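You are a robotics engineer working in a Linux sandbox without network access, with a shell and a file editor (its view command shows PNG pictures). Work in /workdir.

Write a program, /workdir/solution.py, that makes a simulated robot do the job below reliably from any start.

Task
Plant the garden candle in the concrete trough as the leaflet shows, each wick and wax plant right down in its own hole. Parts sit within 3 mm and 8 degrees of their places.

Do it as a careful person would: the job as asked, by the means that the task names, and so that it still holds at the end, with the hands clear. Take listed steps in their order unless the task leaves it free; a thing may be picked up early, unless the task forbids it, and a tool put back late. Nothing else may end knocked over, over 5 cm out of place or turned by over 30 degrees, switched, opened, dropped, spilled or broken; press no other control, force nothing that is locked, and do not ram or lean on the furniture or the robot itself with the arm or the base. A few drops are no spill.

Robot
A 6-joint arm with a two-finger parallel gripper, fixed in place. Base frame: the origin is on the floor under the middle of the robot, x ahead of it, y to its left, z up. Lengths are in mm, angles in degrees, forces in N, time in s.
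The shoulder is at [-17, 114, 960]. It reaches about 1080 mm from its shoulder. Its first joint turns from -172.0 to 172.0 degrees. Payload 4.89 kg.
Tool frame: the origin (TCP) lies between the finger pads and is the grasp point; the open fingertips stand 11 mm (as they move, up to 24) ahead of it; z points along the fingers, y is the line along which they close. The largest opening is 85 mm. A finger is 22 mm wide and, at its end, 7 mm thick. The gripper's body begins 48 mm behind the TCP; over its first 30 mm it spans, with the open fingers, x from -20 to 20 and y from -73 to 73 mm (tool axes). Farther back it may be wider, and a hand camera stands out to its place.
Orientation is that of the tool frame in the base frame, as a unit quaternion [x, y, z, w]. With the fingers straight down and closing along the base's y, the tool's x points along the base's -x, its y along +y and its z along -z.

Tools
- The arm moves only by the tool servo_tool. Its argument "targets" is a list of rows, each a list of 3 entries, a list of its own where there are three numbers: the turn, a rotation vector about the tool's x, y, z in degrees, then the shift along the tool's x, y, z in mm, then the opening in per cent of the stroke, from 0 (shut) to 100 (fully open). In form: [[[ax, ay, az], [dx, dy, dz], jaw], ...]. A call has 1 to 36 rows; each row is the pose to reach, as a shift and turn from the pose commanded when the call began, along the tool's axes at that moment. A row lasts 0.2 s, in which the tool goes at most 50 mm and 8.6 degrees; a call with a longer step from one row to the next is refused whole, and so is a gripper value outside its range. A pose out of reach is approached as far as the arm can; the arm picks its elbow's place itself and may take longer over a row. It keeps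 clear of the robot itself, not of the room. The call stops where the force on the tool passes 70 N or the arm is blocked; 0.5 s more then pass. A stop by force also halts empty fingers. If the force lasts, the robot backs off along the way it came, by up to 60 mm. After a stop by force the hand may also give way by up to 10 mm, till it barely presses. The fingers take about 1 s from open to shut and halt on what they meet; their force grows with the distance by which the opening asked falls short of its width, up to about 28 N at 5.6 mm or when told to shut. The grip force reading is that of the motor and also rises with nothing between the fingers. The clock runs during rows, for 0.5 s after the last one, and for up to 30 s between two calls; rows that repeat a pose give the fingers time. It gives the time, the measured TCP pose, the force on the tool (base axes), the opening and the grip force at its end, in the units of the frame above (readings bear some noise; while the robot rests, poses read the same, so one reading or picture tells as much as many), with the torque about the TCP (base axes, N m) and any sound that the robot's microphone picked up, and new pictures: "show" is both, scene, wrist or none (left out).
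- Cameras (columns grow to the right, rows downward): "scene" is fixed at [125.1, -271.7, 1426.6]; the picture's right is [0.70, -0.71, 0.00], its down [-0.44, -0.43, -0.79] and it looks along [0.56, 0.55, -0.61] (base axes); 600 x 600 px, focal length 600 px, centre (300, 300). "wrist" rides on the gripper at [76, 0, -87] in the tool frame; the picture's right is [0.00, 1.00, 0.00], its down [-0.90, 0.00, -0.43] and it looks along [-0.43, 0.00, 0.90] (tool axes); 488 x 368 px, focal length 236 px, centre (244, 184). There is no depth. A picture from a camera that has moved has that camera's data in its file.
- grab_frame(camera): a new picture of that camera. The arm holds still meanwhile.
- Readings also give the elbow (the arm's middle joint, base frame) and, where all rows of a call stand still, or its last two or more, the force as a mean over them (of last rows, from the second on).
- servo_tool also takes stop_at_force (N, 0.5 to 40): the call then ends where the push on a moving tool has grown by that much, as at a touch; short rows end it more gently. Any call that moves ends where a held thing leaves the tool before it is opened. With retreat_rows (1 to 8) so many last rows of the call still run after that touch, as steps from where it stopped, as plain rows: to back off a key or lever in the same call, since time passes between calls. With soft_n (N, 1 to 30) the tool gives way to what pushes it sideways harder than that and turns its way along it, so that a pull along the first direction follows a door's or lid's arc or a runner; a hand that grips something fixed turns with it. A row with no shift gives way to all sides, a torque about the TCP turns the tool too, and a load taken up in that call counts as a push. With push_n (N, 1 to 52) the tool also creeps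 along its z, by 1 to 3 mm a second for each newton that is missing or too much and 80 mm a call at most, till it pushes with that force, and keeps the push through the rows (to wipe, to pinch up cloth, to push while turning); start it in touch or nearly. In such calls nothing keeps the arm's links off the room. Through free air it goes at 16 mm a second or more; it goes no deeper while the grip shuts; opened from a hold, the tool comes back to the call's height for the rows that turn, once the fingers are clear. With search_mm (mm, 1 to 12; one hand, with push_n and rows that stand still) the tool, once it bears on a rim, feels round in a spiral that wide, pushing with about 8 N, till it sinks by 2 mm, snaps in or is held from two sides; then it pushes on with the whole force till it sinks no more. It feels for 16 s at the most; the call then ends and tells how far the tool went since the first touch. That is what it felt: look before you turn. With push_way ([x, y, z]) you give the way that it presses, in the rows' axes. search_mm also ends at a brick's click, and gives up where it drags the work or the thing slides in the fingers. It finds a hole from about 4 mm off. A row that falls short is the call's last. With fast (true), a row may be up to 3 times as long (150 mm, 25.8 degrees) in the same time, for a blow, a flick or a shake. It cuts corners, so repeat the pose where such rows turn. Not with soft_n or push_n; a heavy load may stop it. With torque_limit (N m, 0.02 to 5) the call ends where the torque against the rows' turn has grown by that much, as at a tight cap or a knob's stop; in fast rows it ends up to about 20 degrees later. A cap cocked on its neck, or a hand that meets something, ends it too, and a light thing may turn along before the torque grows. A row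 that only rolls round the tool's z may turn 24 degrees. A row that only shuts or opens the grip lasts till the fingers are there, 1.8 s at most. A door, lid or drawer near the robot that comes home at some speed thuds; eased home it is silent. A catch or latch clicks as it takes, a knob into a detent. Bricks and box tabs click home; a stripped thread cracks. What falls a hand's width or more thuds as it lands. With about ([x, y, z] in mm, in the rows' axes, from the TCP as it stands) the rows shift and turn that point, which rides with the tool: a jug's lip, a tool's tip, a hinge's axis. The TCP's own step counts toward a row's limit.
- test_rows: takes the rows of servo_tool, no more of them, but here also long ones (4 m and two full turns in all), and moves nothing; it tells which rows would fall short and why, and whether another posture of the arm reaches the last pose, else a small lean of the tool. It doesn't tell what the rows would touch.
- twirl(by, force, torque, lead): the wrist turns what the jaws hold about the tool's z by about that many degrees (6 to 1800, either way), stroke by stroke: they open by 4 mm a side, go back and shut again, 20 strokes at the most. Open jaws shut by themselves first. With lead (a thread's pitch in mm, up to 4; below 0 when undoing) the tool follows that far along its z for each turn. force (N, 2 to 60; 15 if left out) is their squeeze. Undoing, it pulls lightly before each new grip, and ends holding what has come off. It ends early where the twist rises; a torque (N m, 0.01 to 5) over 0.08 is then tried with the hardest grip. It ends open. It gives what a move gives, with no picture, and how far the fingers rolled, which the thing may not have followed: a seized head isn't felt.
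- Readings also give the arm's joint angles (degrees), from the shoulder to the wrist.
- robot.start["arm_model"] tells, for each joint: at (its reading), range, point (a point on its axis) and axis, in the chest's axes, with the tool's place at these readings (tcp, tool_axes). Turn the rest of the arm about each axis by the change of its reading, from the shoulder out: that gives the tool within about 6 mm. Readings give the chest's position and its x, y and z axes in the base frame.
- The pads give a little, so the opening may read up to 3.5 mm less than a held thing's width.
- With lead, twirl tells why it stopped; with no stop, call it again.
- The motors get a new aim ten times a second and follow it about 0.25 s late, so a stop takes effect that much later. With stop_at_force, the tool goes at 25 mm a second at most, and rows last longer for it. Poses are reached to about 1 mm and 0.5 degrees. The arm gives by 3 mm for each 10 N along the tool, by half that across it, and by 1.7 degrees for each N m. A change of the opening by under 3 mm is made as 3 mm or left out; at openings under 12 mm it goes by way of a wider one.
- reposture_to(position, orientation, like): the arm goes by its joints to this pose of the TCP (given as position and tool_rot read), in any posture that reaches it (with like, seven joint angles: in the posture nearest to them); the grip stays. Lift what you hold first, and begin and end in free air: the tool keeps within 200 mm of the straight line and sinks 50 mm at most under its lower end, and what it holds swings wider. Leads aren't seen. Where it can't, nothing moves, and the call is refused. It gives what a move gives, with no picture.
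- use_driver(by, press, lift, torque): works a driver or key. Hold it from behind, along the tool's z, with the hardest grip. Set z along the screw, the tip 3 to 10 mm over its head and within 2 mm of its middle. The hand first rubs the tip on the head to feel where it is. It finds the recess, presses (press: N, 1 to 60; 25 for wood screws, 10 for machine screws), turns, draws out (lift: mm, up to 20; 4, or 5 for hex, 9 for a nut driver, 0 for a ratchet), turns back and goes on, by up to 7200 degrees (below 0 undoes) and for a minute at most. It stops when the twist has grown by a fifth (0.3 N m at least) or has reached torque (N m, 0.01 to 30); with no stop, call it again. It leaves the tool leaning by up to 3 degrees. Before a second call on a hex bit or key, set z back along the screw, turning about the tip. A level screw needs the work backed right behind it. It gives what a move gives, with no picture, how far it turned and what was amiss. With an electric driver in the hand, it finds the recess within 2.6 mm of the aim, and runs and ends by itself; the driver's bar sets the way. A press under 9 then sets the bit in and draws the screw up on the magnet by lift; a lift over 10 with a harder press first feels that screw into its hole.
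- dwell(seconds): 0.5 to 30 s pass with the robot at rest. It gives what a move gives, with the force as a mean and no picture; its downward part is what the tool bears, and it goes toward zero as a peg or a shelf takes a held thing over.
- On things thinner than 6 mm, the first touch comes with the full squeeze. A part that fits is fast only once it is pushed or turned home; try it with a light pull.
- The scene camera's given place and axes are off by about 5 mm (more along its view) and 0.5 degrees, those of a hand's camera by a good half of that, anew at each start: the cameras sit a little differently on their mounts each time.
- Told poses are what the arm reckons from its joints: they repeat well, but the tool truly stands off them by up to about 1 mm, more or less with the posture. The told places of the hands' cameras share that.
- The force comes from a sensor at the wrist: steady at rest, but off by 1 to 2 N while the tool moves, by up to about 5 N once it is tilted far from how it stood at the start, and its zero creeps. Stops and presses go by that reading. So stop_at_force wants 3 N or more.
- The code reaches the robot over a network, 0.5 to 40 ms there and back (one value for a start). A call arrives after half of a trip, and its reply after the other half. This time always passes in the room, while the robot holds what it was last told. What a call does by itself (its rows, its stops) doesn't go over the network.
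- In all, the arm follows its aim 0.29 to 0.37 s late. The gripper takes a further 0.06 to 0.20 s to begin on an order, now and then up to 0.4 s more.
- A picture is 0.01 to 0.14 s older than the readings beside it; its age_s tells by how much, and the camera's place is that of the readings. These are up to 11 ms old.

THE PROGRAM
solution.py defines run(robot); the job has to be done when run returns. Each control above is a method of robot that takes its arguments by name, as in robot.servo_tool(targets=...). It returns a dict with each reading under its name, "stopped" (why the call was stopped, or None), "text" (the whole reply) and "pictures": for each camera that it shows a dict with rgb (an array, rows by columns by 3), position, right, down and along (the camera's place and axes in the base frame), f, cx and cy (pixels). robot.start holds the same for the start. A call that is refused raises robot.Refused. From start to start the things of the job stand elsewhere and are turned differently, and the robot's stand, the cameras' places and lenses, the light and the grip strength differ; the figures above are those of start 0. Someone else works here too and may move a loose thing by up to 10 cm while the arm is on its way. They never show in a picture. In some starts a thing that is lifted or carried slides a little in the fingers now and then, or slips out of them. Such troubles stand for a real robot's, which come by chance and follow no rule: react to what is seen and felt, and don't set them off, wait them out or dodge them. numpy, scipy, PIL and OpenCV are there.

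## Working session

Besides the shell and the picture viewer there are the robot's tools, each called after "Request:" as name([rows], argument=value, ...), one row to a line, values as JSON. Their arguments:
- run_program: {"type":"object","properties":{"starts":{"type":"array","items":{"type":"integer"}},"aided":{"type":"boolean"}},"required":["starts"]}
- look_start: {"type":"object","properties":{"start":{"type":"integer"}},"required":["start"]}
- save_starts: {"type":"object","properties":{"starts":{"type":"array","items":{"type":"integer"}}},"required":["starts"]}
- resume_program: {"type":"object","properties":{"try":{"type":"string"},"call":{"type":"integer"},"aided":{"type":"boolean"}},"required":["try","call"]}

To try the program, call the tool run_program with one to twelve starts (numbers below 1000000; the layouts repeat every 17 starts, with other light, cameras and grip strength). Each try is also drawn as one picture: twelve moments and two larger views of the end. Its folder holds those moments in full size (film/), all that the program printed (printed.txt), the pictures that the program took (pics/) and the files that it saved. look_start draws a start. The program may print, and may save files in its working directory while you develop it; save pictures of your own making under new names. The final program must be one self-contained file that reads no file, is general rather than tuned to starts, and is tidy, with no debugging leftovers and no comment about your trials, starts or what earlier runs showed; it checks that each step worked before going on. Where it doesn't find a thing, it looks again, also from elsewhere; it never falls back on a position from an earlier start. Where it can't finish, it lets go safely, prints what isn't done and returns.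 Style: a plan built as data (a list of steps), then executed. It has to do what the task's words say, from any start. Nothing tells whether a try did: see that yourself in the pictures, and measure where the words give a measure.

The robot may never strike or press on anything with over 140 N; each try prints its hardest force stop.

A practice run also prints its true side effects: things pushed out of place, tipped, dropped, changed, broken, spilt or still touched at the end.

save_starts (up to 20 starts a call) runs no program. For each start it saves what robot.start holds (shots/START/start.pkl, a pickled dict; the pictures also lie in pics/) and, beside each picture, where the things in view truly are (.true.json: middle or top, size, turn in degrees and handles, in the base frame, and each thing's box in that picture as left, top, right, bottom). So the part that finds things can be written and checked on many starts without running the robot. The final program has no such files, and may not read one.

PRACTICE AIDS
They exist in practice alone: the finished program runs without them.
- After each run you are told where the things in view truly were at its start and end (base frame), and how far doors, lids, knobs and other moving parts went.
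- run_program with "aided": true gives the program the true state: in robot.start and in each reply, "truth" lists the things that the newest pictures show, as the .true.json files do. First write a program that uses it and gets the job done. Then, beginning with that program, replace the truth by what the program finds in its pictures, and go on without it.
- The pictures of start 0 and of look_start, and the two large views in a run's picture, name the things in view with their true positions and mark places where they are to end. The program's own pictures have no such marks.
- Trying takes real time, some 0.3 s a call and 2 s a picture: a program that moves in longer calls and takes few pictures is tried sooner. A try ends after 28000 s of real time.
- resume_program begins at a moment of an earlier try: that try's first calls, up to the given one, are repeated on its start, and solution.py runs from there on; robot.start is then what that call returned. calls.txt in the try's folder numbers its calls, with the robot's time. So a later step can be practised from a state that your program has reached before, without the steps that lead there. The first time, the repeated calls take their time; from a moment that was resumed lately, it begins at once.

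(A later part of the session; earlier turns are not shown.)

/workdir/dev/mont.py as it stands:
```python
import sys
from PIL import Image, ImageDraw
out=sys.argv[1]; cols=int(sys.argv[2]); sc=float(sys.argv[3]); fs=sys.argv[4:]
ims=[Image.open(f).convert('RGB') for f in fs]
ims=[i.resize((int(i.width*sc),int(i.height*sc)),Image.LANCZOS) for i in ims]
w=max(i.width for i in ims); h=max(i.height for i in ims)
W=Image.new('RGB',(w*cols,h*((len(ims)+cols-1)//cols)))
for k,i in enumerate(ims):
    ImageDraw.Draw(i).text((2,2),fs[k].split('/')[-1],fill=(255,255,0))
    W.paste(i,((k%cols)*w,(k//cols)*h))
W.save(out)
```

Request:
run_program(starts=[0,2,3,7,8,9,10,11,12,13,15,16], aided=true)

```text
start 0: the program ran to its end; ended at 53 s after 16 calls; force stops 0; side effects: none; picture: runs/008_start0/film.png
truly, at the start (base frame, mm): concrete candle trough middle [816.0, 220.0, 763.0], turned -95.0 degrees; tall wax cactus middle [687.0, 313.0, 775.0], turned 107.0 degrees; purple wax rosette middle [606.0, -72.0, 759.0], turned 71.0 degrees; round wax cactus middle [966.0, 495.0, 764.0], turned -84.0 degrees; orange wax rosette middle [646.0, 401.0, 759.0], turned -171.0 degrees; pink wax bloom middle [589.0, 205.0, 759.0], turned 123.0 degrees; teal wax rosette middle [745.0, -61.0, 756.0], turned -35.0 degrees; yellow wax bloom middle [659.0, 195.0, 759.0], turned -174.0 degrees; wooden tube wick middle [733.0, 532.0, 771.0], turned -84.0 degrees; wooden tube wick middle [739.0, 475.0, 771.0], turned -84.0 degrees; plant board middle [736.0, 504.0, 750.0], turned -84.0 degrees
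truly, at the end (base frame, mm): concrete candle trough middle [816.0, 220.0, 763.0], turned -95.0 degrees; tall wax cactus middle [687.0, 313.0, 775.0], turned 107.0 degrees; purple wax rosette middle [606.0, -72.0, 759.0], turned 71.0 degrees; orange wax rosette middle [646.0, 401.0, 759.0], turned -171.0 degrees; pink wax bloom middle [589.0, 205.0, 759.0], turned 123.0 degrees; teal wax rosette middle [745.0, -61.0, 756.0], turned -35.0 degrees; yellow wax bloom middle [659.0, 195.0, 759.0], turned -174.0 degrees; wooden tube wick middle [733.0, 532.0, 771.0], turned -84.0 degrees; wooden tube wick middle [739.0, 475.0, 771.0], turned -84.0 degrees; plant board middle [778.0, 9.0, 750.0], turned -95.0 degrees; blue taper box middle [698.0, -150.0, 753.0], turned 2.0 degrees; white votive box middle [858.0, -205.0, 760.0], turned -82.0 degrees; pink melt box middle [673.0, -235.0, 757.0], turned -4.0 degrees; garden candle leaflet middle [1062.0, 189.0, 873.0], turned -104.0 degrees
truly, parts that move: brown carton left wall turns from 90 (shut) to 0 (open) degrees: 2 at the start, 2 to 2 on the way, 2 at the end; brown carton left top flap turns from 90 (shut) to 0 (open) degrees: 0 at the start, 0 to 0 on the way, 0 at the end

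start 2: the program ran to its end; ended at 71 s after 19 calls; force stops 0; side effects: none; picture: runs/008_start2/film.png
truly, at the start (base frame, mm): concrete candle trough middle [679.0, 255.0, 763.0], turned -76.0 degrees; tall wax cactus middle [588.0, 86.0, 775.0], turned 55.0 degrees; purple wax rosette middle [601.0, 12.0, 759.0], turned -138.0 degrees; round wax cactus middle [693.0, 605.0, 764.0], turned -54.0 degrees; orange wax rosette middle [514.0, 524.0, 759.0], turned -11.0 degrees; pink wax bloom middle [513.0, 233.0, 759.0], turned 163.0 degrees; teal wax rosette middle [827.0, -158.0, 760.0], turned 4.0 degrees; yellow wax bloom middle [598.0, 562.0, 759.0], turned 115.0 degrees; wooden tube wick middle [658.0, 494.0, 771.0], turned -90.0 degrees; wooden tube wick middle [658.0, 436.0, 771.0], turned -90.0 degrees; plant board middle [658.0, 465.0, 750.0], turned -90.0 degrees; garden candle leaflet middle [886.0, 336.0, 873.0], turned -90.0 degrees
truly, at the end (base frame, mm): concrete candle trough middle [679.0, 255.0, 763.0], turned -76.0 degrees; tall wax cactus middle [588.0, 86.0, 775.0], turned 55.0 degrees; purple wax rosette middle [601.0, 12.0, 759.0], turned -138.0 degrees; round wax cactus middle [693.0, 605.0, 764.0], turned -54.0 degrees; orange wax rosette middle [514.0, 524.0, 759.0], turned -11.0 degrees; pink wax bloom middle [513.0, 233.0, 759.0], turned 163.0 degrees; teal wax rosette middle [848.0, -313.0, 760.0], turned 4.0 degrees; yellow wax bloom middle [598.0, 562.0, 759.0], turned 115.0 degrees; wooden tube wick middle [658.0, 494.0, 771.0], turned -90.0 degrees; wooden tube wick middle [658.0, 436.0, 771.0], turned -90.0 degrees; white votive box middle [758.0, -205.0, 760.0], turned -82.0 degrees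; brown carton left top flap middle [713.0, -375.0, 748.0], turned to 0.0 degrees (shut 90.0, open 0.0); brown carton front top flap middle [717.0, -405.0, 742.0], turned to 0.0 degrees (shut 90.0, open 0.0); plant board middle [756.0, -7.0, 750.0], turned -85.0 degrees; brown carton left wall middle [628.0, -375.0, 748.0], turned to 2.0 degrees (shut 90.0, open 0.0); blue taper box middle [598.0, -150.0, 753.0], turned 2.0 degrees
truly, parts that move: brown carton left top flap turns from 90 (shut) to 0 (open) degrees: 0 at the start, 0 to 0 on the way, 0 at the end; brown carton front top flap turns from 90 (shut) to 0 (open) degrees: 0 at the start, 0 to 0 on the way, 0 at the end; brown carton left wall turns from 90 (shut) to 0 (open) degrees: 2 at the start, 2 to 2 on the way, 2 at the end

start 3: the program ran to its end; ended at 48 s after 15 calls; force stops 0; side effects: none; picture: runs/008_start3/film.png
truly, at the start (base frame, mm): concrete candle trough middle [753.0, 278.0, 763.0], turned -90.0 degrees; tall wax cactus middle [576.0, 38.0, 775.0], turned 131.0 degrees; purple wax rosette middle [577.0, 207.0, 759.0], turned 170.0 degrees; round wax cactus middle [733.0, 654.0, 759.0], turned -33.0 degrees; orange wax rosette middle [597.0, 332.0, 759.0], turned -150.0 degrees; pink wax bloom middle [603.0, -31.0, 759.0], turned 126.0 degrees; teal wax rosette middle [646.0, 185.0, 759.0], turned -75.0 degrees; yellow wax bloom middle [585.0, 422.0, 759.0], turned 75.0 degrees; wooden tube wick middle [653.0, 579.0, 771.0], turned -96.0 degrees; wooden tube wick middle [647.0, 521.0, 771.0], turned -96.0 degrees
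truly, at the end (base frame, mm): concrete candle trough middle [753.0, 278.0, 763.0], turned -90.0 degrees; tall wax cactus middle [576.0, 38.0, 775.0], turned 131.0 degrees; purple wax rosette middle [577.0, 207.0, 759.0], turned 170.0 degrees; round wax cactus middle [733.0, 654.0, 759.0], turned -33.0 degrees; orange wax rosette middle [597.0, 332.0, 759.0], turned -150.0 degrees; pink wax bloom middle [603.0, -31.0, 759.0], turned 126.0 degrees; teal wax rosette middle [646.0, 185.0, 759.0], turned -75.0 degrees; yellow wax bloom middle [585.0, 422.0, 759.0], turned 75.0 degrees; wooden tube wick middle [653.0, 579.0, 771.0], turned -96.0 degrees; plant board middle [650.0, 550.0, 750.0], turned -96.0 degrees; garden candle leaflet middle [953.0, 324.0, 873.0], turned -92.0 degrees
truly, parts that move: brown carton left bottom flap turns from 90 (shut) to 0 (open) degrees: 0 at the start, 0 to 0 on the way, 0 at the end; brown carton left top flap turns from 90 (shut) to 0 (open) degrees: 0 at the start, 0 to 0 on the way, 0 at the end; brown carton left wall turns from 90 (shut) to 0 (open) degrees: 2 at the start, 2 to 2 on the way, 2 at the end

start 7: the program ran to its end; ended at 83 s after 24 calls; force stops 0; side effects: none; picture: runs/008_start7/film.png
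truly, at the start (base frame, mm): concrete candle trough middle [769.0, 260.0, 763.0], turned -90.0 degrees; tall wax cactus middle [818.0, -104.0, 775.0], turned 102.0 degrees; purple wax rosette middle [726.0, -102.0, 761.0], turned 157.0 degrees; round wax cactus middle [657.0, 208.0, 764.0], turned 145.0 degrees; orange wax rosette middle [712.0, 612.0, 759.0], turned -156.0 degrees; pink wax bloom middle [555.0, 94.0, 759.0], turned -128.0 degrees; teal wax rosette middle [809.0, 109.0, 759.0], turned 5.0 degrees; yellow wax bloom middle [557.0, 304.0, 759.0], turned -125.0 degrees; wooden tube wick middle [743.0, 512.0, 771.0], turned -82.0 degrees; wooden tube wick middle [752.0, 454.0, 771.0], turned -82.0 degrees; pink melt box middle [623.0, -235.0, 757.0], turned -4.0 degrees; blue taper box middle [648.0, -150.0, 753.0], turned 2.0 degrees; brown carton left bottom flap middle [593.0, -375.0, 748.0], turned to 0.0 degrees (shut 90.0, open 0.0); brown carton front bottom flap middle [589.0, -405.0, 742.0], turned to 0.0 degrees (shut 90.0, open 0.0)
truly, at the end (base frame, mm): concrete candle trough middle [769.0, 260.0, 763.0], turned -90.0 degrees; tall wax cactus middle [818.0, -104.0, 775.0], turned 102.0 degrees; purple wax rosette middle [726.0, -102.0, 761.0], turned 157.0 degrees; round wax cactus middle [657.0, 208.0, 764.0], turned 145.0 degrees; orange wax rosette middle [712.0, 612.0, 759.0], turned -156.0 degrees; pink wax bloom middle [555.0, 94.0, 759.0], turned -128.0 degrees; teal wax rosette middle [809.0, 109.0, 759.0], turned 5.0 degrees; yellow wax bloom middle [557.0, 304.0, 759.0], turned -125.0 degrees; wooden tube wick middle [743.0, 512.0, 771.0], turned -82.0 degrees; wooden tube wick middle [752.0, 454.0, 771.0], turned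 -82.0 degrees; white votive box middle [808.0, -205.0, 760.0], turned -82.0 degrees; plant board middle [726.0, 22.0, 750.0], turned -90.0 degrees; blue taper box middle [648.0, -150.0, 753.0], turned 2.0 degrees; pink melt box middle [623.0, -235.0, 757.0], turned -4.0 degrees; brown carton left top flap middle [763.0, -375.0, 748.0], turned to 0.0 degrees (shut 90.0, open 0.0); brown carton left wall middle [678.0, -375.0, 748.0], turned to 2.0 degrees (shut 90.0, open 0.0)
truly, parts that move: brown carton left bottom flap turns from 90 (shut) to 0 (open) degrees: 0 at the start, 0 to 0 on the way, 0 at the end; brown carton front bottom flap turns from 90 (shut) to 0 (open) degrees: 0 at the start, 0 to 0 on the way, 0 at the end; brown carton left top flap turns from 90 (shut) to 0 (open) degrees: 0 at the start, 0 to 0 on the way, 0 at the end; brown carton left wall turns from 90 (shut) to 0 (open) degrees: 2 at the start, 2 to 2 on the way, 2 at the end

start 8: the program ran to its end; ended at 55 s after 17 calls; force stops 0; side effects: none; picture: runs/008_start8/film.png
truly, at the start (base frame, mm): concrete candle trough middle [664.0, 317.0, 763.0], turned 179.0 degrees; tall wax cactus middle [790.0, 95.0, 775.0], turned 12.0 degrees; purple wax rosette middle [663.0, 209.0, 759.0], turned 173.0 degrees; round wax cactus middle [696.0, 135.0, 764.0], turned 28.0 degrees; orange wax rosette middle [518.0, 473.0, 759.0], turned -29.0 degrees; pink wax bloom middle [523.0, 204.0, 759.0], turned 27.0 degrees; teal wax rosette middle [552.0, 115.0, 759.0], turned -111.0 degrees; yellow wax bloom middle [881.0, 496.0, 758.0], turned 83.0 degrees; wooden tube wick middle [716.0, 516.0, 771.0], turned -97.0 degrees; wooden tube wick middle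 [709.0, 458.0, 771.0], turned -97.0 degrees
truly, at the end (base frame, mm): concrete candle trough middle [664.0, 317.0, 763.0], turned 179.0 degrees; tall wax cactus middle [790.0, 95.0, 775.0], turned 12.0 degrees; purple wax rosette middle [663.0, 209.0, 759.0], turned 173.0 degrees; round wax cactus middle [696.0, 135.0, 764.0], turned 28.0 degrees; orange wax rosette middle [518.0, 473.0, 759.0], turned -29.0 degrees; pink wax bloom middle [523.0, 204.0, 759.0], turned 27.0 degrees; teal wax rosette middle [552.0, 115.0, 759.0], turned -111.0 degrees; yellow wax bloom middle [881.0, 496.0, 758.0], turned 83.0 degrees; wooden tube wick middle [716.0, 516.0, 771.0], turned -97.0 degrees; wooden tube wick middle [709.0, 458.0, 771.0], turned -97.0 degrees; plant board middle [713.0, 487.0, 750.0], turned -97.0 degrees; garden candle leaflet middle [948.0, 173.0, 873.0], turned -88.0 degrees

start 9: the program ran to its end; ended at 64 s after 19 calls; force stops 0; side effects: none; picture: runs/008_start9/film.png
truly, at the start (base frame, mm): concrete candle trough middle [700.0, 236.0, 763.0], turned -172.0 degrees; tall wax cactus middle [880.0, 11.0, 752.0], turned 88.0 degrees; purple wax rosette middle [615.0, -13.0, 759.0], turned -104.0 degrees; round wax cactus middle [610.0, 561.0, 764.0], turned 180.0 degrees; orange wax rosette middle [775.0, 554.0, 759.0], turned -91.0 degrees; pink wax bloom middle [691.0, 88.0, 766.0], turned 93.0 degrees; teal wax rosette middle [557.0, 57.0, 759.0], turned -176.0 degrees; yellow wax bloom middle [586.0, 445.0, 759.0], turned -11.0 degrees; wooden tube wick middle [740.0, 440.0, 771.0], turned -92.0 degrees; wooden tube wick middle [738.0, 382.0, 771.0], turned -92.0 degrees; plant board middle [749.0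, 57.0, 750.0], turned -92.0 degrees; blue taper box middle [648.0, -100.0, 753.0], turned 2.0 degrees; pink melt box middle [623.0, -185.0, 757.0], turned -4.0 degrees
truly, at the end (base frame, mm): concrete candle trough middle [700.0, 236.0, 763.0], turned -172.0 degrees; tall wax cactus middle [880.0, 11.0, 752.0], turned 88.0 degrees; purple wax rosette middle [615.0, -13.0, 759.0], turned -104.0 degrees; round wax cactus middle [610.0, 561.0, 764.0], turned 180.0 degrees; pink wax bloom middle [691.0, 88.0, 766.0], turned 93.0 degrees; teal wax rosette middle [557.0, 57.0, 759.0], turned -176.0 degrees; yellow wax bloom middle [586.0, 445.0, 759.0], turned -11.0 degrees; wooden tube wick middle [740.0, 440.0, 771.0], turned -92.0 degrees; wooden tube wick middle [738.0, 382.0, 771.0], turned -92.0 degrees; plant board middle [749.0, 57.0, 750.0], turned -92.0 degrees; white votive box middle [808.0, -155.0, 760.0], turned -82.0 degrees; blue taper box middle [648.0, -100.0, 753.0], turned 2.0 degrees; garden candle leaflet middle [967.0, 337.0, 873.0], turned -86.0 degrees; pink melt box middle [623.0, -185.0, 757.0], turned -4.0 degrees; plant board middle [739.0, 411.0, 750.0], turned -92.0 degrees
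truly, parts that move: brown carton left bottom flap turns from 90 (shut) to 0 (open) degrees: 0 at the start, 0 to 0 on the way, 0 at the end; brown carton left top flap turns from 90 (shut) to 0 (open) degrees: 0 at the start, 0 to 0 on the way, 0 at the end; brown carton left wall turns from 90 (shut) to 0 (open) degrees: 2 at the start, 2 to 2 on the way, 2 at the end

start 10: the program ran to its end; ended at 72 s after 20 calls; force stops 0; side effects: none; picture: runs/008_start10/film.png
truly, at the start (base frame, mm): concrete candle trough middle [706.0, 215.0, 763.0], turned -91.0 degrees; tall wax cactus middle [610.0, 243.0, 775.0], turned -18.0 degrees; purple wax rosette middle [504.0, 220.0, 759.0], turned 170.0 degrees; round wax cactus middle [610.0, 617.0, 764.0], turned -60.0 degrees; orange wax rosette middle [531.0, 397.0, 759.0], turned -16.0 degrees; pink wax bloom middle [584.0, -103.0, 758.0], turned 24.0 degrees; teal wax rosette middle [585.0, 316.0, 759.0], turned -27.0 degrees; yellow wax bloom middle [724.0, 360.0, 759.0], turned -174.0 degrees; wooden tube wick middle [665.0, 482.0, 771.0], turned -91.0 degrees; wooden tube wick middle [664.0, 424.0, 771.0], turned -91.0 degrees
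truly, at the end (base frame, mm): concrete candle trough middle [706.0, 215.0, 763.0], turned -91.0 degrees; purple wax rosette middle [504.0, 220.0, 759.0], turned 170.0 degrees; round wax cactus middle [610.0, 617.0, 764.0], turned -60.0 degrees; pink wax bloom middle [584.0, -103.0, 758.0], turned 24.0 degrees; plant board middle [586.0, -3.0, 750.0], turned -77.0 degrees; blue taper box middle [598.0, -150.0, 753.0], turned 2.0 degrees; pink melt box middle [573.0, -235.0, 757.0], turned -4.0 degrees; white votive box middle [758.0, -205.0, 760.0], turned -82.0 degrees
truly, parts that move: brown carton left wall turns from 90 (shut) to 0 (open) degrees: 2 at the start, 2 to 2 on the way, 2 at the end; brown carton left top flap turns from 90 (shut) to 0 (open) degrees: 0 at the start, 0 to 0 on the way, 0 at the end; brown carton left bottom flap turns from 90 (shut) to 0 (open) degrees: 0 at the start, 0 to 0 on the way, 0 at the end

start 11: the program ran to its end; ended at 77 s after 23 calls; force stops 0; side effects: none; picture: runs/008_start11/film.png
truly, at the start (base frame, mm): concrete candle trough middle [772.0, 243.0, 763.0], turned -89.0 degrees; tall wax cactus middle [803.0, -31.0, 752.0], turned 87.0 degrees; purple wax rosette middle [606.0, 159.0, 760.0], turned -169.0 degrees; round wax cactus middle [568.0, 465.0, 764.0], turned -166.0 degrees; orange wax rosette middle [733.0, 639.0, 759.0], turned -58.0 degrees; pink wax bloom middle [651.0, 230.0, 759.0], turned 94.0 degrees; teal wax rosette middle [582.0, -80.0, 759.0], turned 11.0 degrees; yellow wax bloom middle [573.0, 307.0, 759.0], turned 30.0 degrees; wooden tube wick middle [735.0, 514.0, 771.0], turned -86.0 degrees; wooden tube wick middle [740.0, 457.0, 771.0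], turned -86.0 degrees; blue taper box middle [648.0, -150.0, 753.0], turned 2.0 degrees; pink melt box middle [623.0, -235.0, 757.0], turned -4.0 degrees; plant board middle [671.0, 19.0, 750.0], turned -93.0 degrees; brown carton left bottom flap middle [593.0, -375.0, 748.0], turned to 0.0 degrees (shut 90.0, open 0.0); white votive box middle [808.0, -205.0, 760.0], turned -82.0 degrees; brown carton left wall middle [678.0, -375.0, 748.0], turned to 2.0 degrees (shut 90.0, open 0.0)
truly, at the end (base frame, mm): concrete candle trough middle [772.0, 243.0, 763.0], turned -89.0 degrees; tall wax cactus middle [803.0, -31.0, 752.0], turned 87.0 degrees; purple wax rosette middle [606.0, 159.0, 760.0], turned -169.0 degrees; round wax cactus middle [568.0, 465.0, 764.0], turned -166.0 degrees; orange wax rosette middle [733.0, 639.0, 759.0], turned -58.0 degrees; pink wax bloom middle [651.0, 230.0, 759.0], turned 94.0 degrees; teal wax rosette middle [582.0, -80.0, 759.0], turned 11.0 degrees; yellow wax bloom middle [573.0, 307.0, 759.0], turned 30.0 degrees; wooden tube wick middle [735.0, 514.0, 771.0], turned -86.0 degrees; wooden tube wick middle [740.0, 457.0, 771.0], turned -86.0 degrees; plant board middle [671.0, 19.0, 750.0], turned -93.0 degrees; white votive box middle [808.0, -205.0, 760.0], turned -82.0 degrees; blue taper box middle [648.0, -150.0, 753.0], turned 2.0 degrees; garden candle leaflet middle [997.0, 225.0, 873.0], turned -94.0 degrees; pink melt box middle [623.0, -235.0, 757.0], turned -4.0 degrees; brown carton left top flap middle [763.0, -375.0, 748.0], turned to 0.0 degrees (shut 90.0, open 0.0)
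truly, parts that move: brown carton left bottom flap turns from 90 (shut) to 0 (open) degrees: 0 at the start, 0 to 0 on the way, 0 at the end; brown carton left wall turns from 90 (shut) to 0 (open) degrees: 2 at the start, 2 to 2 on the way, 2 at the end; brown carton left top flap turns from 90 (shut) to 0 (open) degrees: 0 at the start, 0 to 0 on the way, 0 at the end

start 12: the program ran to its end; ended at 83 s after 23 calls; force stops 0; side effects: none; picture: runs/008_start12/film.png
truly, at the start (base frame, mm): concrete candle trough middle [544.0, 302.0, 763.0], turned 97.0 degrees; tall wax cactus middle [542.0, -16.0, 752.0], turned -13.0 degrees; purple wax rosette middle [414.0, 311.0, 759.0], turned -6.0 degrees; round wax cactus middle [661.0, 409.0, 764.0], turned -104.0 degrees; orange wax rosette middle [437.0, 603.0, 759.0], turned -35.0 degrees; pink wax bloom middle [441.0, 23.0, 759.0], turned -56.0 degrees; teal wax rosette middle [639.0, 201.0, 760.0], turned 162.0 degrees; yellow wax bloom middle [682.0, 618.0, 759.0], turned 17.0 degrees; wooden tube wick middle [558.0, 544.0, 771.0], turned -90.0 degrees; wooden tube wick middle [558.0, 486.0, 771.0], turned -90.0 degrees; plant board middle [605.0, 71.0, 750.0], turned -102.0 degrees; blue taper box middle [498.0, -100.0, 753.0], turned 2.0 degrees; white votive box middle [658.0, -155.0, 760.0], turned -82.0 degrees; pink melt box middle [473.0, -185.0, 757.0], turned -4.0 degrees; garden candle leaflet middle [818.0, 292.0, 873.0], turned -90.0 degrees
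truly, at the end (base frame, mm): concrete candle trough middle [544.0, 302.0, 763.0], turned 97.0 degrees; tall wax cactus middle [483.0, -42.0, 752.0], turned 155.0 degrees; purple wax rosette middle [414.0, 311.0, 759.0], turned -6.0 degrees; orange wax rosette middle [437.0, 603.0, 759.0], turned -35.0 degrees; pink wax bloom middle [441.0, 23.0, 759.0], turned -56.0 degrees; wooden tube wick middle [558.0, 544.0, 771.0], turned -90.0 degrees; plant board middle [605.0, 71.0, 750.0], turned -102.0 degrees; blue taper box middle [498.0, -100.0, 753.0], turned 2.0 degrees; white votive box middle [658.0, -155.0, 760.0], turned -82.0 degrees; pink melt box middle [473.0, -185.0, 757.0], turned -4.0 degrees; brown carton left wall middle [528.0, -325.0, 748.0], turned to 2.0 degrees (shut 90.0, open 0.0); brown carton left top flap middle [613.0, -325.0, 748.0], turned to 0.0 degrees (shut 90.0, open 0.0); garden candle leaflet middle [818.0, 292.0, 873.0], turned -90.0 degrees
truly, parts that move: brown carton left bottom flap turns from 90 (shut) to 0 (open) degrees: 0 at the start, 0 to 0 on the way, 0 at the end; brown carton left wall turns from 90 (shut) to 0 (open) degrees: 2 at the start, 2 to 2 on the way, 2 at the end; brown carton left top flap turns from 90 (shut) to 0 (open) degrees: 0 at the start, 0 to 0 on the way, 0 at the end

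start 13: the program ran to its end; ended at 69 s after 20 calls; force stops 0; side effects: none; picture: runs/008_start13/film.png
truly, at the start (base frame, mm): concrete candle trough middle [723.0, 309.0, 763.0], turned -91.0 degrees; tall wax cactus middle [844.0, 280.0, 775.0], turned 103.0 degrees; purple wax rosette middle [582.0, 134.0, 759.0], turned -144.0 degrees; round wax cactus middle [581.0, 349.0, 764.0], turned -66.0 degrees; orange wax rosette middle [566.0, 425.0, 759.0], turned -118.0 degrees; pink wax bloom middle [592.0, -56.0, 758.0], turned 86.0 degrees; teal wax rosette middle [739.0, -50.0, 760.0], turned 137.0 degrees; yellow wax bloom middle [880.0, 622.0, 759.0], turned 107.0 degrees; wooden tube wick middle [711.0, 541.0, 771.0], turned -89.0 degrees; wooden tube wick middle [711.0, 483.0, 771.0], turned -89.0 degrees; plant board middle [728.0, 57.0, 750.0], turned -102.0 degrees; blue taper box middle [648.0, -100.0, 753.0], turned 2.0 degrees; pink melt box middle [623.0, -185.0, 757.0], turned -4.0 degrees; white votive box middle [808.0, -155.0, 760.0], turned -82.0 degrees
truly, at the end (base frame, mm): concrete candle trough middle [723.0, 309.0, 763.0], turned -91.0 degrees; tall wax cactus middle [844.0, 280.0, 775.0], turned 103.0 degrees; purple wax rosette middle [582.0, 134.0, 759.0], turned -144.0 degrees; round wax cactus middle [581.0, 349.0, 764.0], turned -66.0 degrees; orange wax rosette middle [566.0, 425.0, 759.0], turned -118.0 degrees; pink wax bloom middle [592.0, -56.0, 758.0], turned 86.0 degrees; teal wax rosette middle [739.0, -50.0, 760.0], turned 137.0 degrees; yellow wax bloom middle [880.0, 622.0, 759.0], turned 107.0 degrees; wooden tube wick middle [711.0, 541.0, 771.0], turned -89.0 degrees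; wooden tube wick middle [711.0, 483.0, 771.0], turned -89.0 degrees; blue taper box middle [648.0, -100.0, 753.0], turned 2.0 degrees; plant board middle [728.0, 57.0, 750.0], turned -102.0 degrees; pink melt box middle [623.0, -185.0, 757.0], turned -4.0 degrees; white votive box middle [808.0, -155.0, 760.0], turned -82.0 degrees; brown carton left bottom flap middle [593.0, -325.0, 748.0], turned to 0.0 degrees (shut 90.0, open 0.0); brown carton left wall middle [678.0, -325.0, 748.0], turned to 2.0 degrees (shut 90.0, open 0.0)
truly, parts that move: brown carton left bottom flap turns from 90 (shut) to 0 (open) degrees: 0 at the start, 0 to 0 on the way, 0 at the end; brown carton left top flap turns from 90 (shut) to 0 (open) degrees: 0 at the start, 0 to 0 on the way, 0 at the end; brown carton left wall turns from 90 (shut) to 0 (open) degrees: 2 at the start, 2 to 2 on the way, 2 at the end; brown carton front top flap turns from 90 (shut) to 0 (open) degrees: 0 at the start, 0 to 0 on the way, 0 at the end

start 15: the program ran to its end; ended at 69 s after 21 calls; force stops 0; side effects: none; picture: runs/008_start15/film.png
truly, at the start (base frame, mm): concrete candle trough middle [605.0, 393.0, 763.0], turned -165.0 degrees; tall wax cactus middle [692.0, 216.0, 775.0], turned 171.0 degrees; purple wax rosette middle [516.0, 229.0, 759.0], turned 67.0 degrees; round wax cactus middle [724.0, 667.0, 764.0], turned -103.0 degrees; orange wax rosette middle [574.0, 694.0, 759.0], turned -102.0 degrees; pink wax bloom middle [444.0, 66.0, 758.0], turned 83.0 degrees; teal wax rosette middle [666.0, 13.0, 759.0], turned -90.0 degrees; yellow wax bloom middle [723.0, 533.0, 759.0], turned -54.0 degrees; wooden tube wick middle [608.0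, 594.0, 771.0], turned -90.0 degrees; wooden tube wick middle [608.0, 536.0, 771.0], turned -90.0 degrees; plant board middle [608.0, 115.0, 750.0], turned -90.0 degrees
truly, at the end (base frame, mm): concrete candle trough middle [539.0, 396.0, 763.0], turned -166.0 degrees; tall wax cactus middle [692.0, 216.0, 775.0], turned 171.0 degrees; purple wax rosette middle [516.0, 229.0, 759.0], turned 67.0 degrees; round wax cactus middle [724.0, 667.0, 764.0], turned -103.0 degrees; orange wax rosette middle [574.0, 694.0, 759.0], turned -102.0 degrees; pink wax bloom middle [444.0, 66.0, 758.0], turned 83.0 degrees; teal wax rosette middle [666.0, 13.0, 759.0], turned -90.0 degrees; yellow wax bloom middle [723.0, 533.0, 759.0], turned -54.0 degrees; wooden tube wick middle [608.0, 594.0, 771.0], turned -90.0 degrees; wooden tube wick middle [608.0, 536.0, 771.0], turned -90.0 degrees; plant board middle [608.0, 115.0, 750.0], turned -90.0 degrees; garden candle leaflet middle [912.0, 348.0, 873.0], turned -97.0 degrees; blue taper box middle [548.0, -50.0, 753.0], turned 2.0 degrees; white votive box middle [708.0, -105.0, 760.0], turned -82.0 degrees; plant board middle [608.0, 565.0, 750.0], turned -90.0 degrees; pink melt box middle [523.0, -135.0, 757.0], turned -4.0 degrees
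truly, parts that move: brown carton left bottom flap turns from 90 (shut) to 0 (open) degrees: 0 at the start, 0 to 0 on the way, 0 at the end; brown carton left wall turns from 90 (shut) to 0 (open) degrees: 2 at the start, 2 to 2 on the way, 2 at the end; brown carton left top flap turns from 90 (shut) to 0 (open) degrees: 0 at the start, 0 to 0 on the way, 0 at the end; brown carton front top flap turns from 90 (shut) to 0 (open) degrees: 0 at the start, 0 to 0 on the way, 0 at the end

start 16: the program ran to its end; ended at 56 s after 17 calls; force stops 0; side effects: none; picture: runs/008_start16/film.png
truly, at the start (base frame, mm): concrete candle trough middle [699.0, 250.0, 763.0], turned 43.0 degrees; tall wax cactus middle [648.0, -88.0, 775.0], turned 161.0 degrees; purple wax rosette middle [723.0, 154.0, 760.0], turned -140.0 degrees; round wax cactus middle [568.0, 525.0, 764.0], turned -178.0 degrees; orange wax rosette middle [884.0, 485.0, 759.0], turned -158.0 degrees; pink wax bloom middle [795.0, -81.0, 759.0], turned 141.0 degrees; teal wax rosette middle [547.0, -17.0, 759.0], turned -28.0 degrees; yellow wax bloom middle [740.0, 593.0, 759.0], turned -120.0 degrees; wooden tube wick middle [708.0, 494.0, 771.0], turned -90.0 degrees; wooden tube wick middle [708.0, 436.0, 771.0], turned -90.0 degrees; blue taper box middle [648.0, -150.0, 753.0], turned 2.0 degrees; pink melt box middle [623.0, -235.0, 757.0], turned -4.0 degrees; plant board middle [715.0, 17.0, 750.0], turned -90.0 degrees; brown carton left bottom flap middle [593.0, -375.0, 748.0], turned to 0.0 degrees (shut 90.0, open 0.0)
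truly, at the end (base frame, mm): concrete candle trough middle [699.0, 250.0, 763.0], turned 43.0 degrees; tall wax cactus middle [648.0, -88.0, 775.0], turned 161.0 degrees; purple wax rosette middle [723.0, 154.0, 760.0], turned -140.0 degrees; round wax cactus middle [568.0, 525.0, 764.0], turned -178.0 degrees; orange wax rosette middle [884.0, 485.0, 759.0], turned -158.0 degrees; teal wax rosette middle [547.0, -17.0, 759.0], turned -28.0 degrees; yellow wax bloom middle [740.0, 593.0, 759.0], turned -120.0 degrees; wooden tube wick middle [708.0, 494.0, 771.0], turned -90.0 degrees; wooden tube wick middle [708.0, 436.0, 771.0], turned -90.0 degrees; plant board middle [715.0, 17.0, 750.0], turned -90.0 degrees; garden candle leaflet middle [993.0, 232.0, 873.0], turned -89.0 degrees; blue taper box middle [648.0, -150.0, 753.0], turned 2.0 degrees; white votive box middle [808.0, -205.0, 760.0], turned -82.0 degrees; plant board middle [708.0, 465.0, 750.0], turned -90.0 degrees; pink melt box middle [623.0, -235.0, 757.0], turned -4.0 degrees
truly, parts that move: brown carton left bottom flap turns from 90 (shut) to 0 (open) degrees: 0 at the start, 0 to 0 on the way, 0 at the end
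```

```bash
cd /workdir; ls runs; grep -h "out of\|stopped" runs/0*/printed.txt | grep -v "over\|down\|search\|top\|wax\|row 13" | cut -c1-250 | head
```

```text
002_start1
003_start0
005_start9
006_start5
007_start5
008_start0
008_start10
008_start11
008_start12
008_start13
008_start15
008_start16
008_start2
008_start3
008_start7
008_start8
008_start9
    ['torque: [0.08, -0.08, 0.06]', 'out of reach, approached as far as the arm can: row 11 (row 11: joint 6 at its end (1 is at the shoulder); short by 1.0 mm and 5.0 degrees)']
#71 pink 244.5 [496.3, -62.1, 816.8] F [0.1, 1.2, 0.5] w 85.2 0.1  ["out of reach, approached as far as the arm can: row 12 (row 12: the arm would meet the robot's body; short by 8.0 mm and 0.0 degrees)"]
```

```bash
cd /workdir
python3 - <<'EOF'
import pickle,numpy as np
for s,n in ((2,'teal'),(12,'tall'),(15,'trough')):
    L=pickle.load(open(f'runs/008_start{s}/log.pkl','rb')); last=None
    for i,o in enumerate(L):
        for t in o.get('truth') or []:
            if n in t['name'] and t['centre']!=last: last=t['centre']; print(s,i,o.get('tag'),o['clock'],o['position'],t['centre'],t['yaw'],t['tilt'],'prev',L[i-1]['position'])
S={}
for s in (2,12,16,7):
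  for o in pickle.load(open(f'runs/008_start{s}/log.pkl','rb')):
    for t in o.get('truth') or []: S[t['name']]=t.get('size')
print(S)
EOF
python3 dev/mont.py pics/m.png 3 1 $(ls runs/008_start7/pics/*wrist.png | sed -n '2,7p') $(ls runs/008_start12/pics/*wrist.png | sed -n '2,7p')
```

```text
2 0 None 0.0 [545.0, 337.1, 1043.2] [827.0, -158.0, 760.0] 4.0 137 prev [849.6, -238.4, 808.5]
2 1 survey 2.7 [469.7, -20.0, 1039.8] [828.0, -164.0, 760.0] 4.0 137 prev [545.0, 337.1, 1043.2]
2 2 survey 5.1 [450.4, 260.0, 1039.3] [828.0, -170.0, 760.0] 4.0 137 prev [469.7, -20.0, 1039.8]
2 3 survey 7.5 [469.9, 540.3, 1040.3] [829.0, -175.0, 760.0] 4.0 137 prev [450.4, 260.0, 1039.3]
2 4 survey 9.4 [680.1, 519.2, 1039.7] [830.0, -179.0, 760.0] 4.0 137 prev [469.9, 540.3, 1040.3]
2 5 survey 11.7 [739.8, 250.1, 1040.8] [830.0, -184.0, 760.0] 4.0 137 prev [680.1, 519.2, 1039.7]
2 6 survey 14.0 [740.4, -20.2, 1040.8] [831.0, -189.0, 760.0] 4.0 137 prev [739.8, 250.1, 1040.8]
2 7 trough 16.5 [659.2, 265.7, 892.8] [832.0, -194.0, 760.0] 4.0 137 prev [740.4, -20.2, 1040.8]
2 8 trough 20.6 [652.3, 319.4, 846.4] [833.0, -203.0, 760.0] 4.0 137 prev [659.2, 265.7, 892.8]
2 9 trough 26.4 [611.0, 228.4, 863.4] [835.0, -216.0, 760.0] 4.0 137 prev [652.3, 319.4, 846.4]
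2 10 trough 30.7 [661.0, 186.8, 844.4] [836.0, -225.0, 760.0] 4.0 137 prev [611.0, 228.4, 863.4]
2 11 wick 34.2 [646.9, 464.5, 819.0] [837.0, -233.0, 760.0] 4.0 137 prev [661.0, 186.8, 844.4]
2 12 wick 37.3 [644.0, 503.1, 826.6] [838.0, -240.0, 760.0] 4.0 137 prev [646.9, 464.5, 819.0]
2 13 yellow 40.4 [604.7, 556.7, 816.6] [839.0, -247.0, 760.0] 4.0 137 prev [644.0, 503.1, 826.6]
2 14 yellow 44.8 [582.6, 571.3, 813.7] [840.0, -256.0, 760.0] 4.0 137 prev [604.7, 556.7, 816.6]
2 15 yellow 50.9 [599.3, 548.2, 815.3] [842.0, -269.0, 760.0] 4.0 137 prev [582.6, 571.3, 813.7]
2 16 teal 57.8 [846.8, -263.9, 816.6] [844.0, -285.0, 760.0] 4.0 137 prev [599.3, 548.2, 815.3]
2 17 teal 61.6 [851.5, -250.1, 813.9] [845.0, -293.0, 760.0] 4.0 137 prev [846.8, -263.9, 816.6]
2 18 teal 66.9 [837.3, -280.5, 816.7] [847.0, -304.0, 760.0] 4.0 137 prev [851.5, -250.1, 813.9]
2 19 teal 70.6 [849.6, -238.4, 808.5] [848.0, -313.0, 760.0] 4.0 137 prev [837.3, -280.5, 816.7]
12 0 None 0.0 [557.7, 52.0, 1039.3] [542.0, -16.0, 752.0] -13.0 90 prev [535.2, 8.0, 804.7]
12 21 tall 73.0 [543.1, -1.9, 808.1] [483.0, -42.0, 752.0] 155.0 90 prev [544.1, 3.0, 805.5]
15 0 None 0.0 [336.1, 292.5, 1042.3] [605.0, 393.0, 763.0] -165.0 0 prev [682.6, 205.7, 830.2]
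15 8 trough 21.0 [574.4, 453.6, 848.7] [539.0, 396.0, 763.0] -166.0 0 prev [580.9, 413.6, 892.3]
{'concrete candle trough': [250.0, 120.0, 46.0], 'tall wax cactus': [24.0, 24.0, 71.0], 'purple wax rosette': [38.0, 38.0, 39.0], 'round wax cactus': [34.0, 34.0, 48.0], 'orange wax rosette': [38.0, 38.0, 39.0], 'pink wax bloom': [34.0, 34.0, 39.0], 'teal wax rosette': [40.0, 40.0, 39.0], 'yellow wax bloom': [34.0, 34.0, 39.0], 'wooden tube wick': [8.0, 8.0, 52.0], 'plant board': [112.0, 176.0, 20.0], 'garden candle leaflet': [420.0, 193.0, 265.0], 'blue taper box': [165.0, 48.0, 26.0], 'pink melt box': [105.0, 52.0, 34.0], 'white votive box': [125.0, 44.0, 40.0], 'brown carton left top flap': None, 'brown carton front top flap': None, 'brown carton left wall': None, 'carton leaflet': [420.0, 193.0, 265.0], 'brown carton left bottom flap': None, 'brown carton front bottom flap': None}
```

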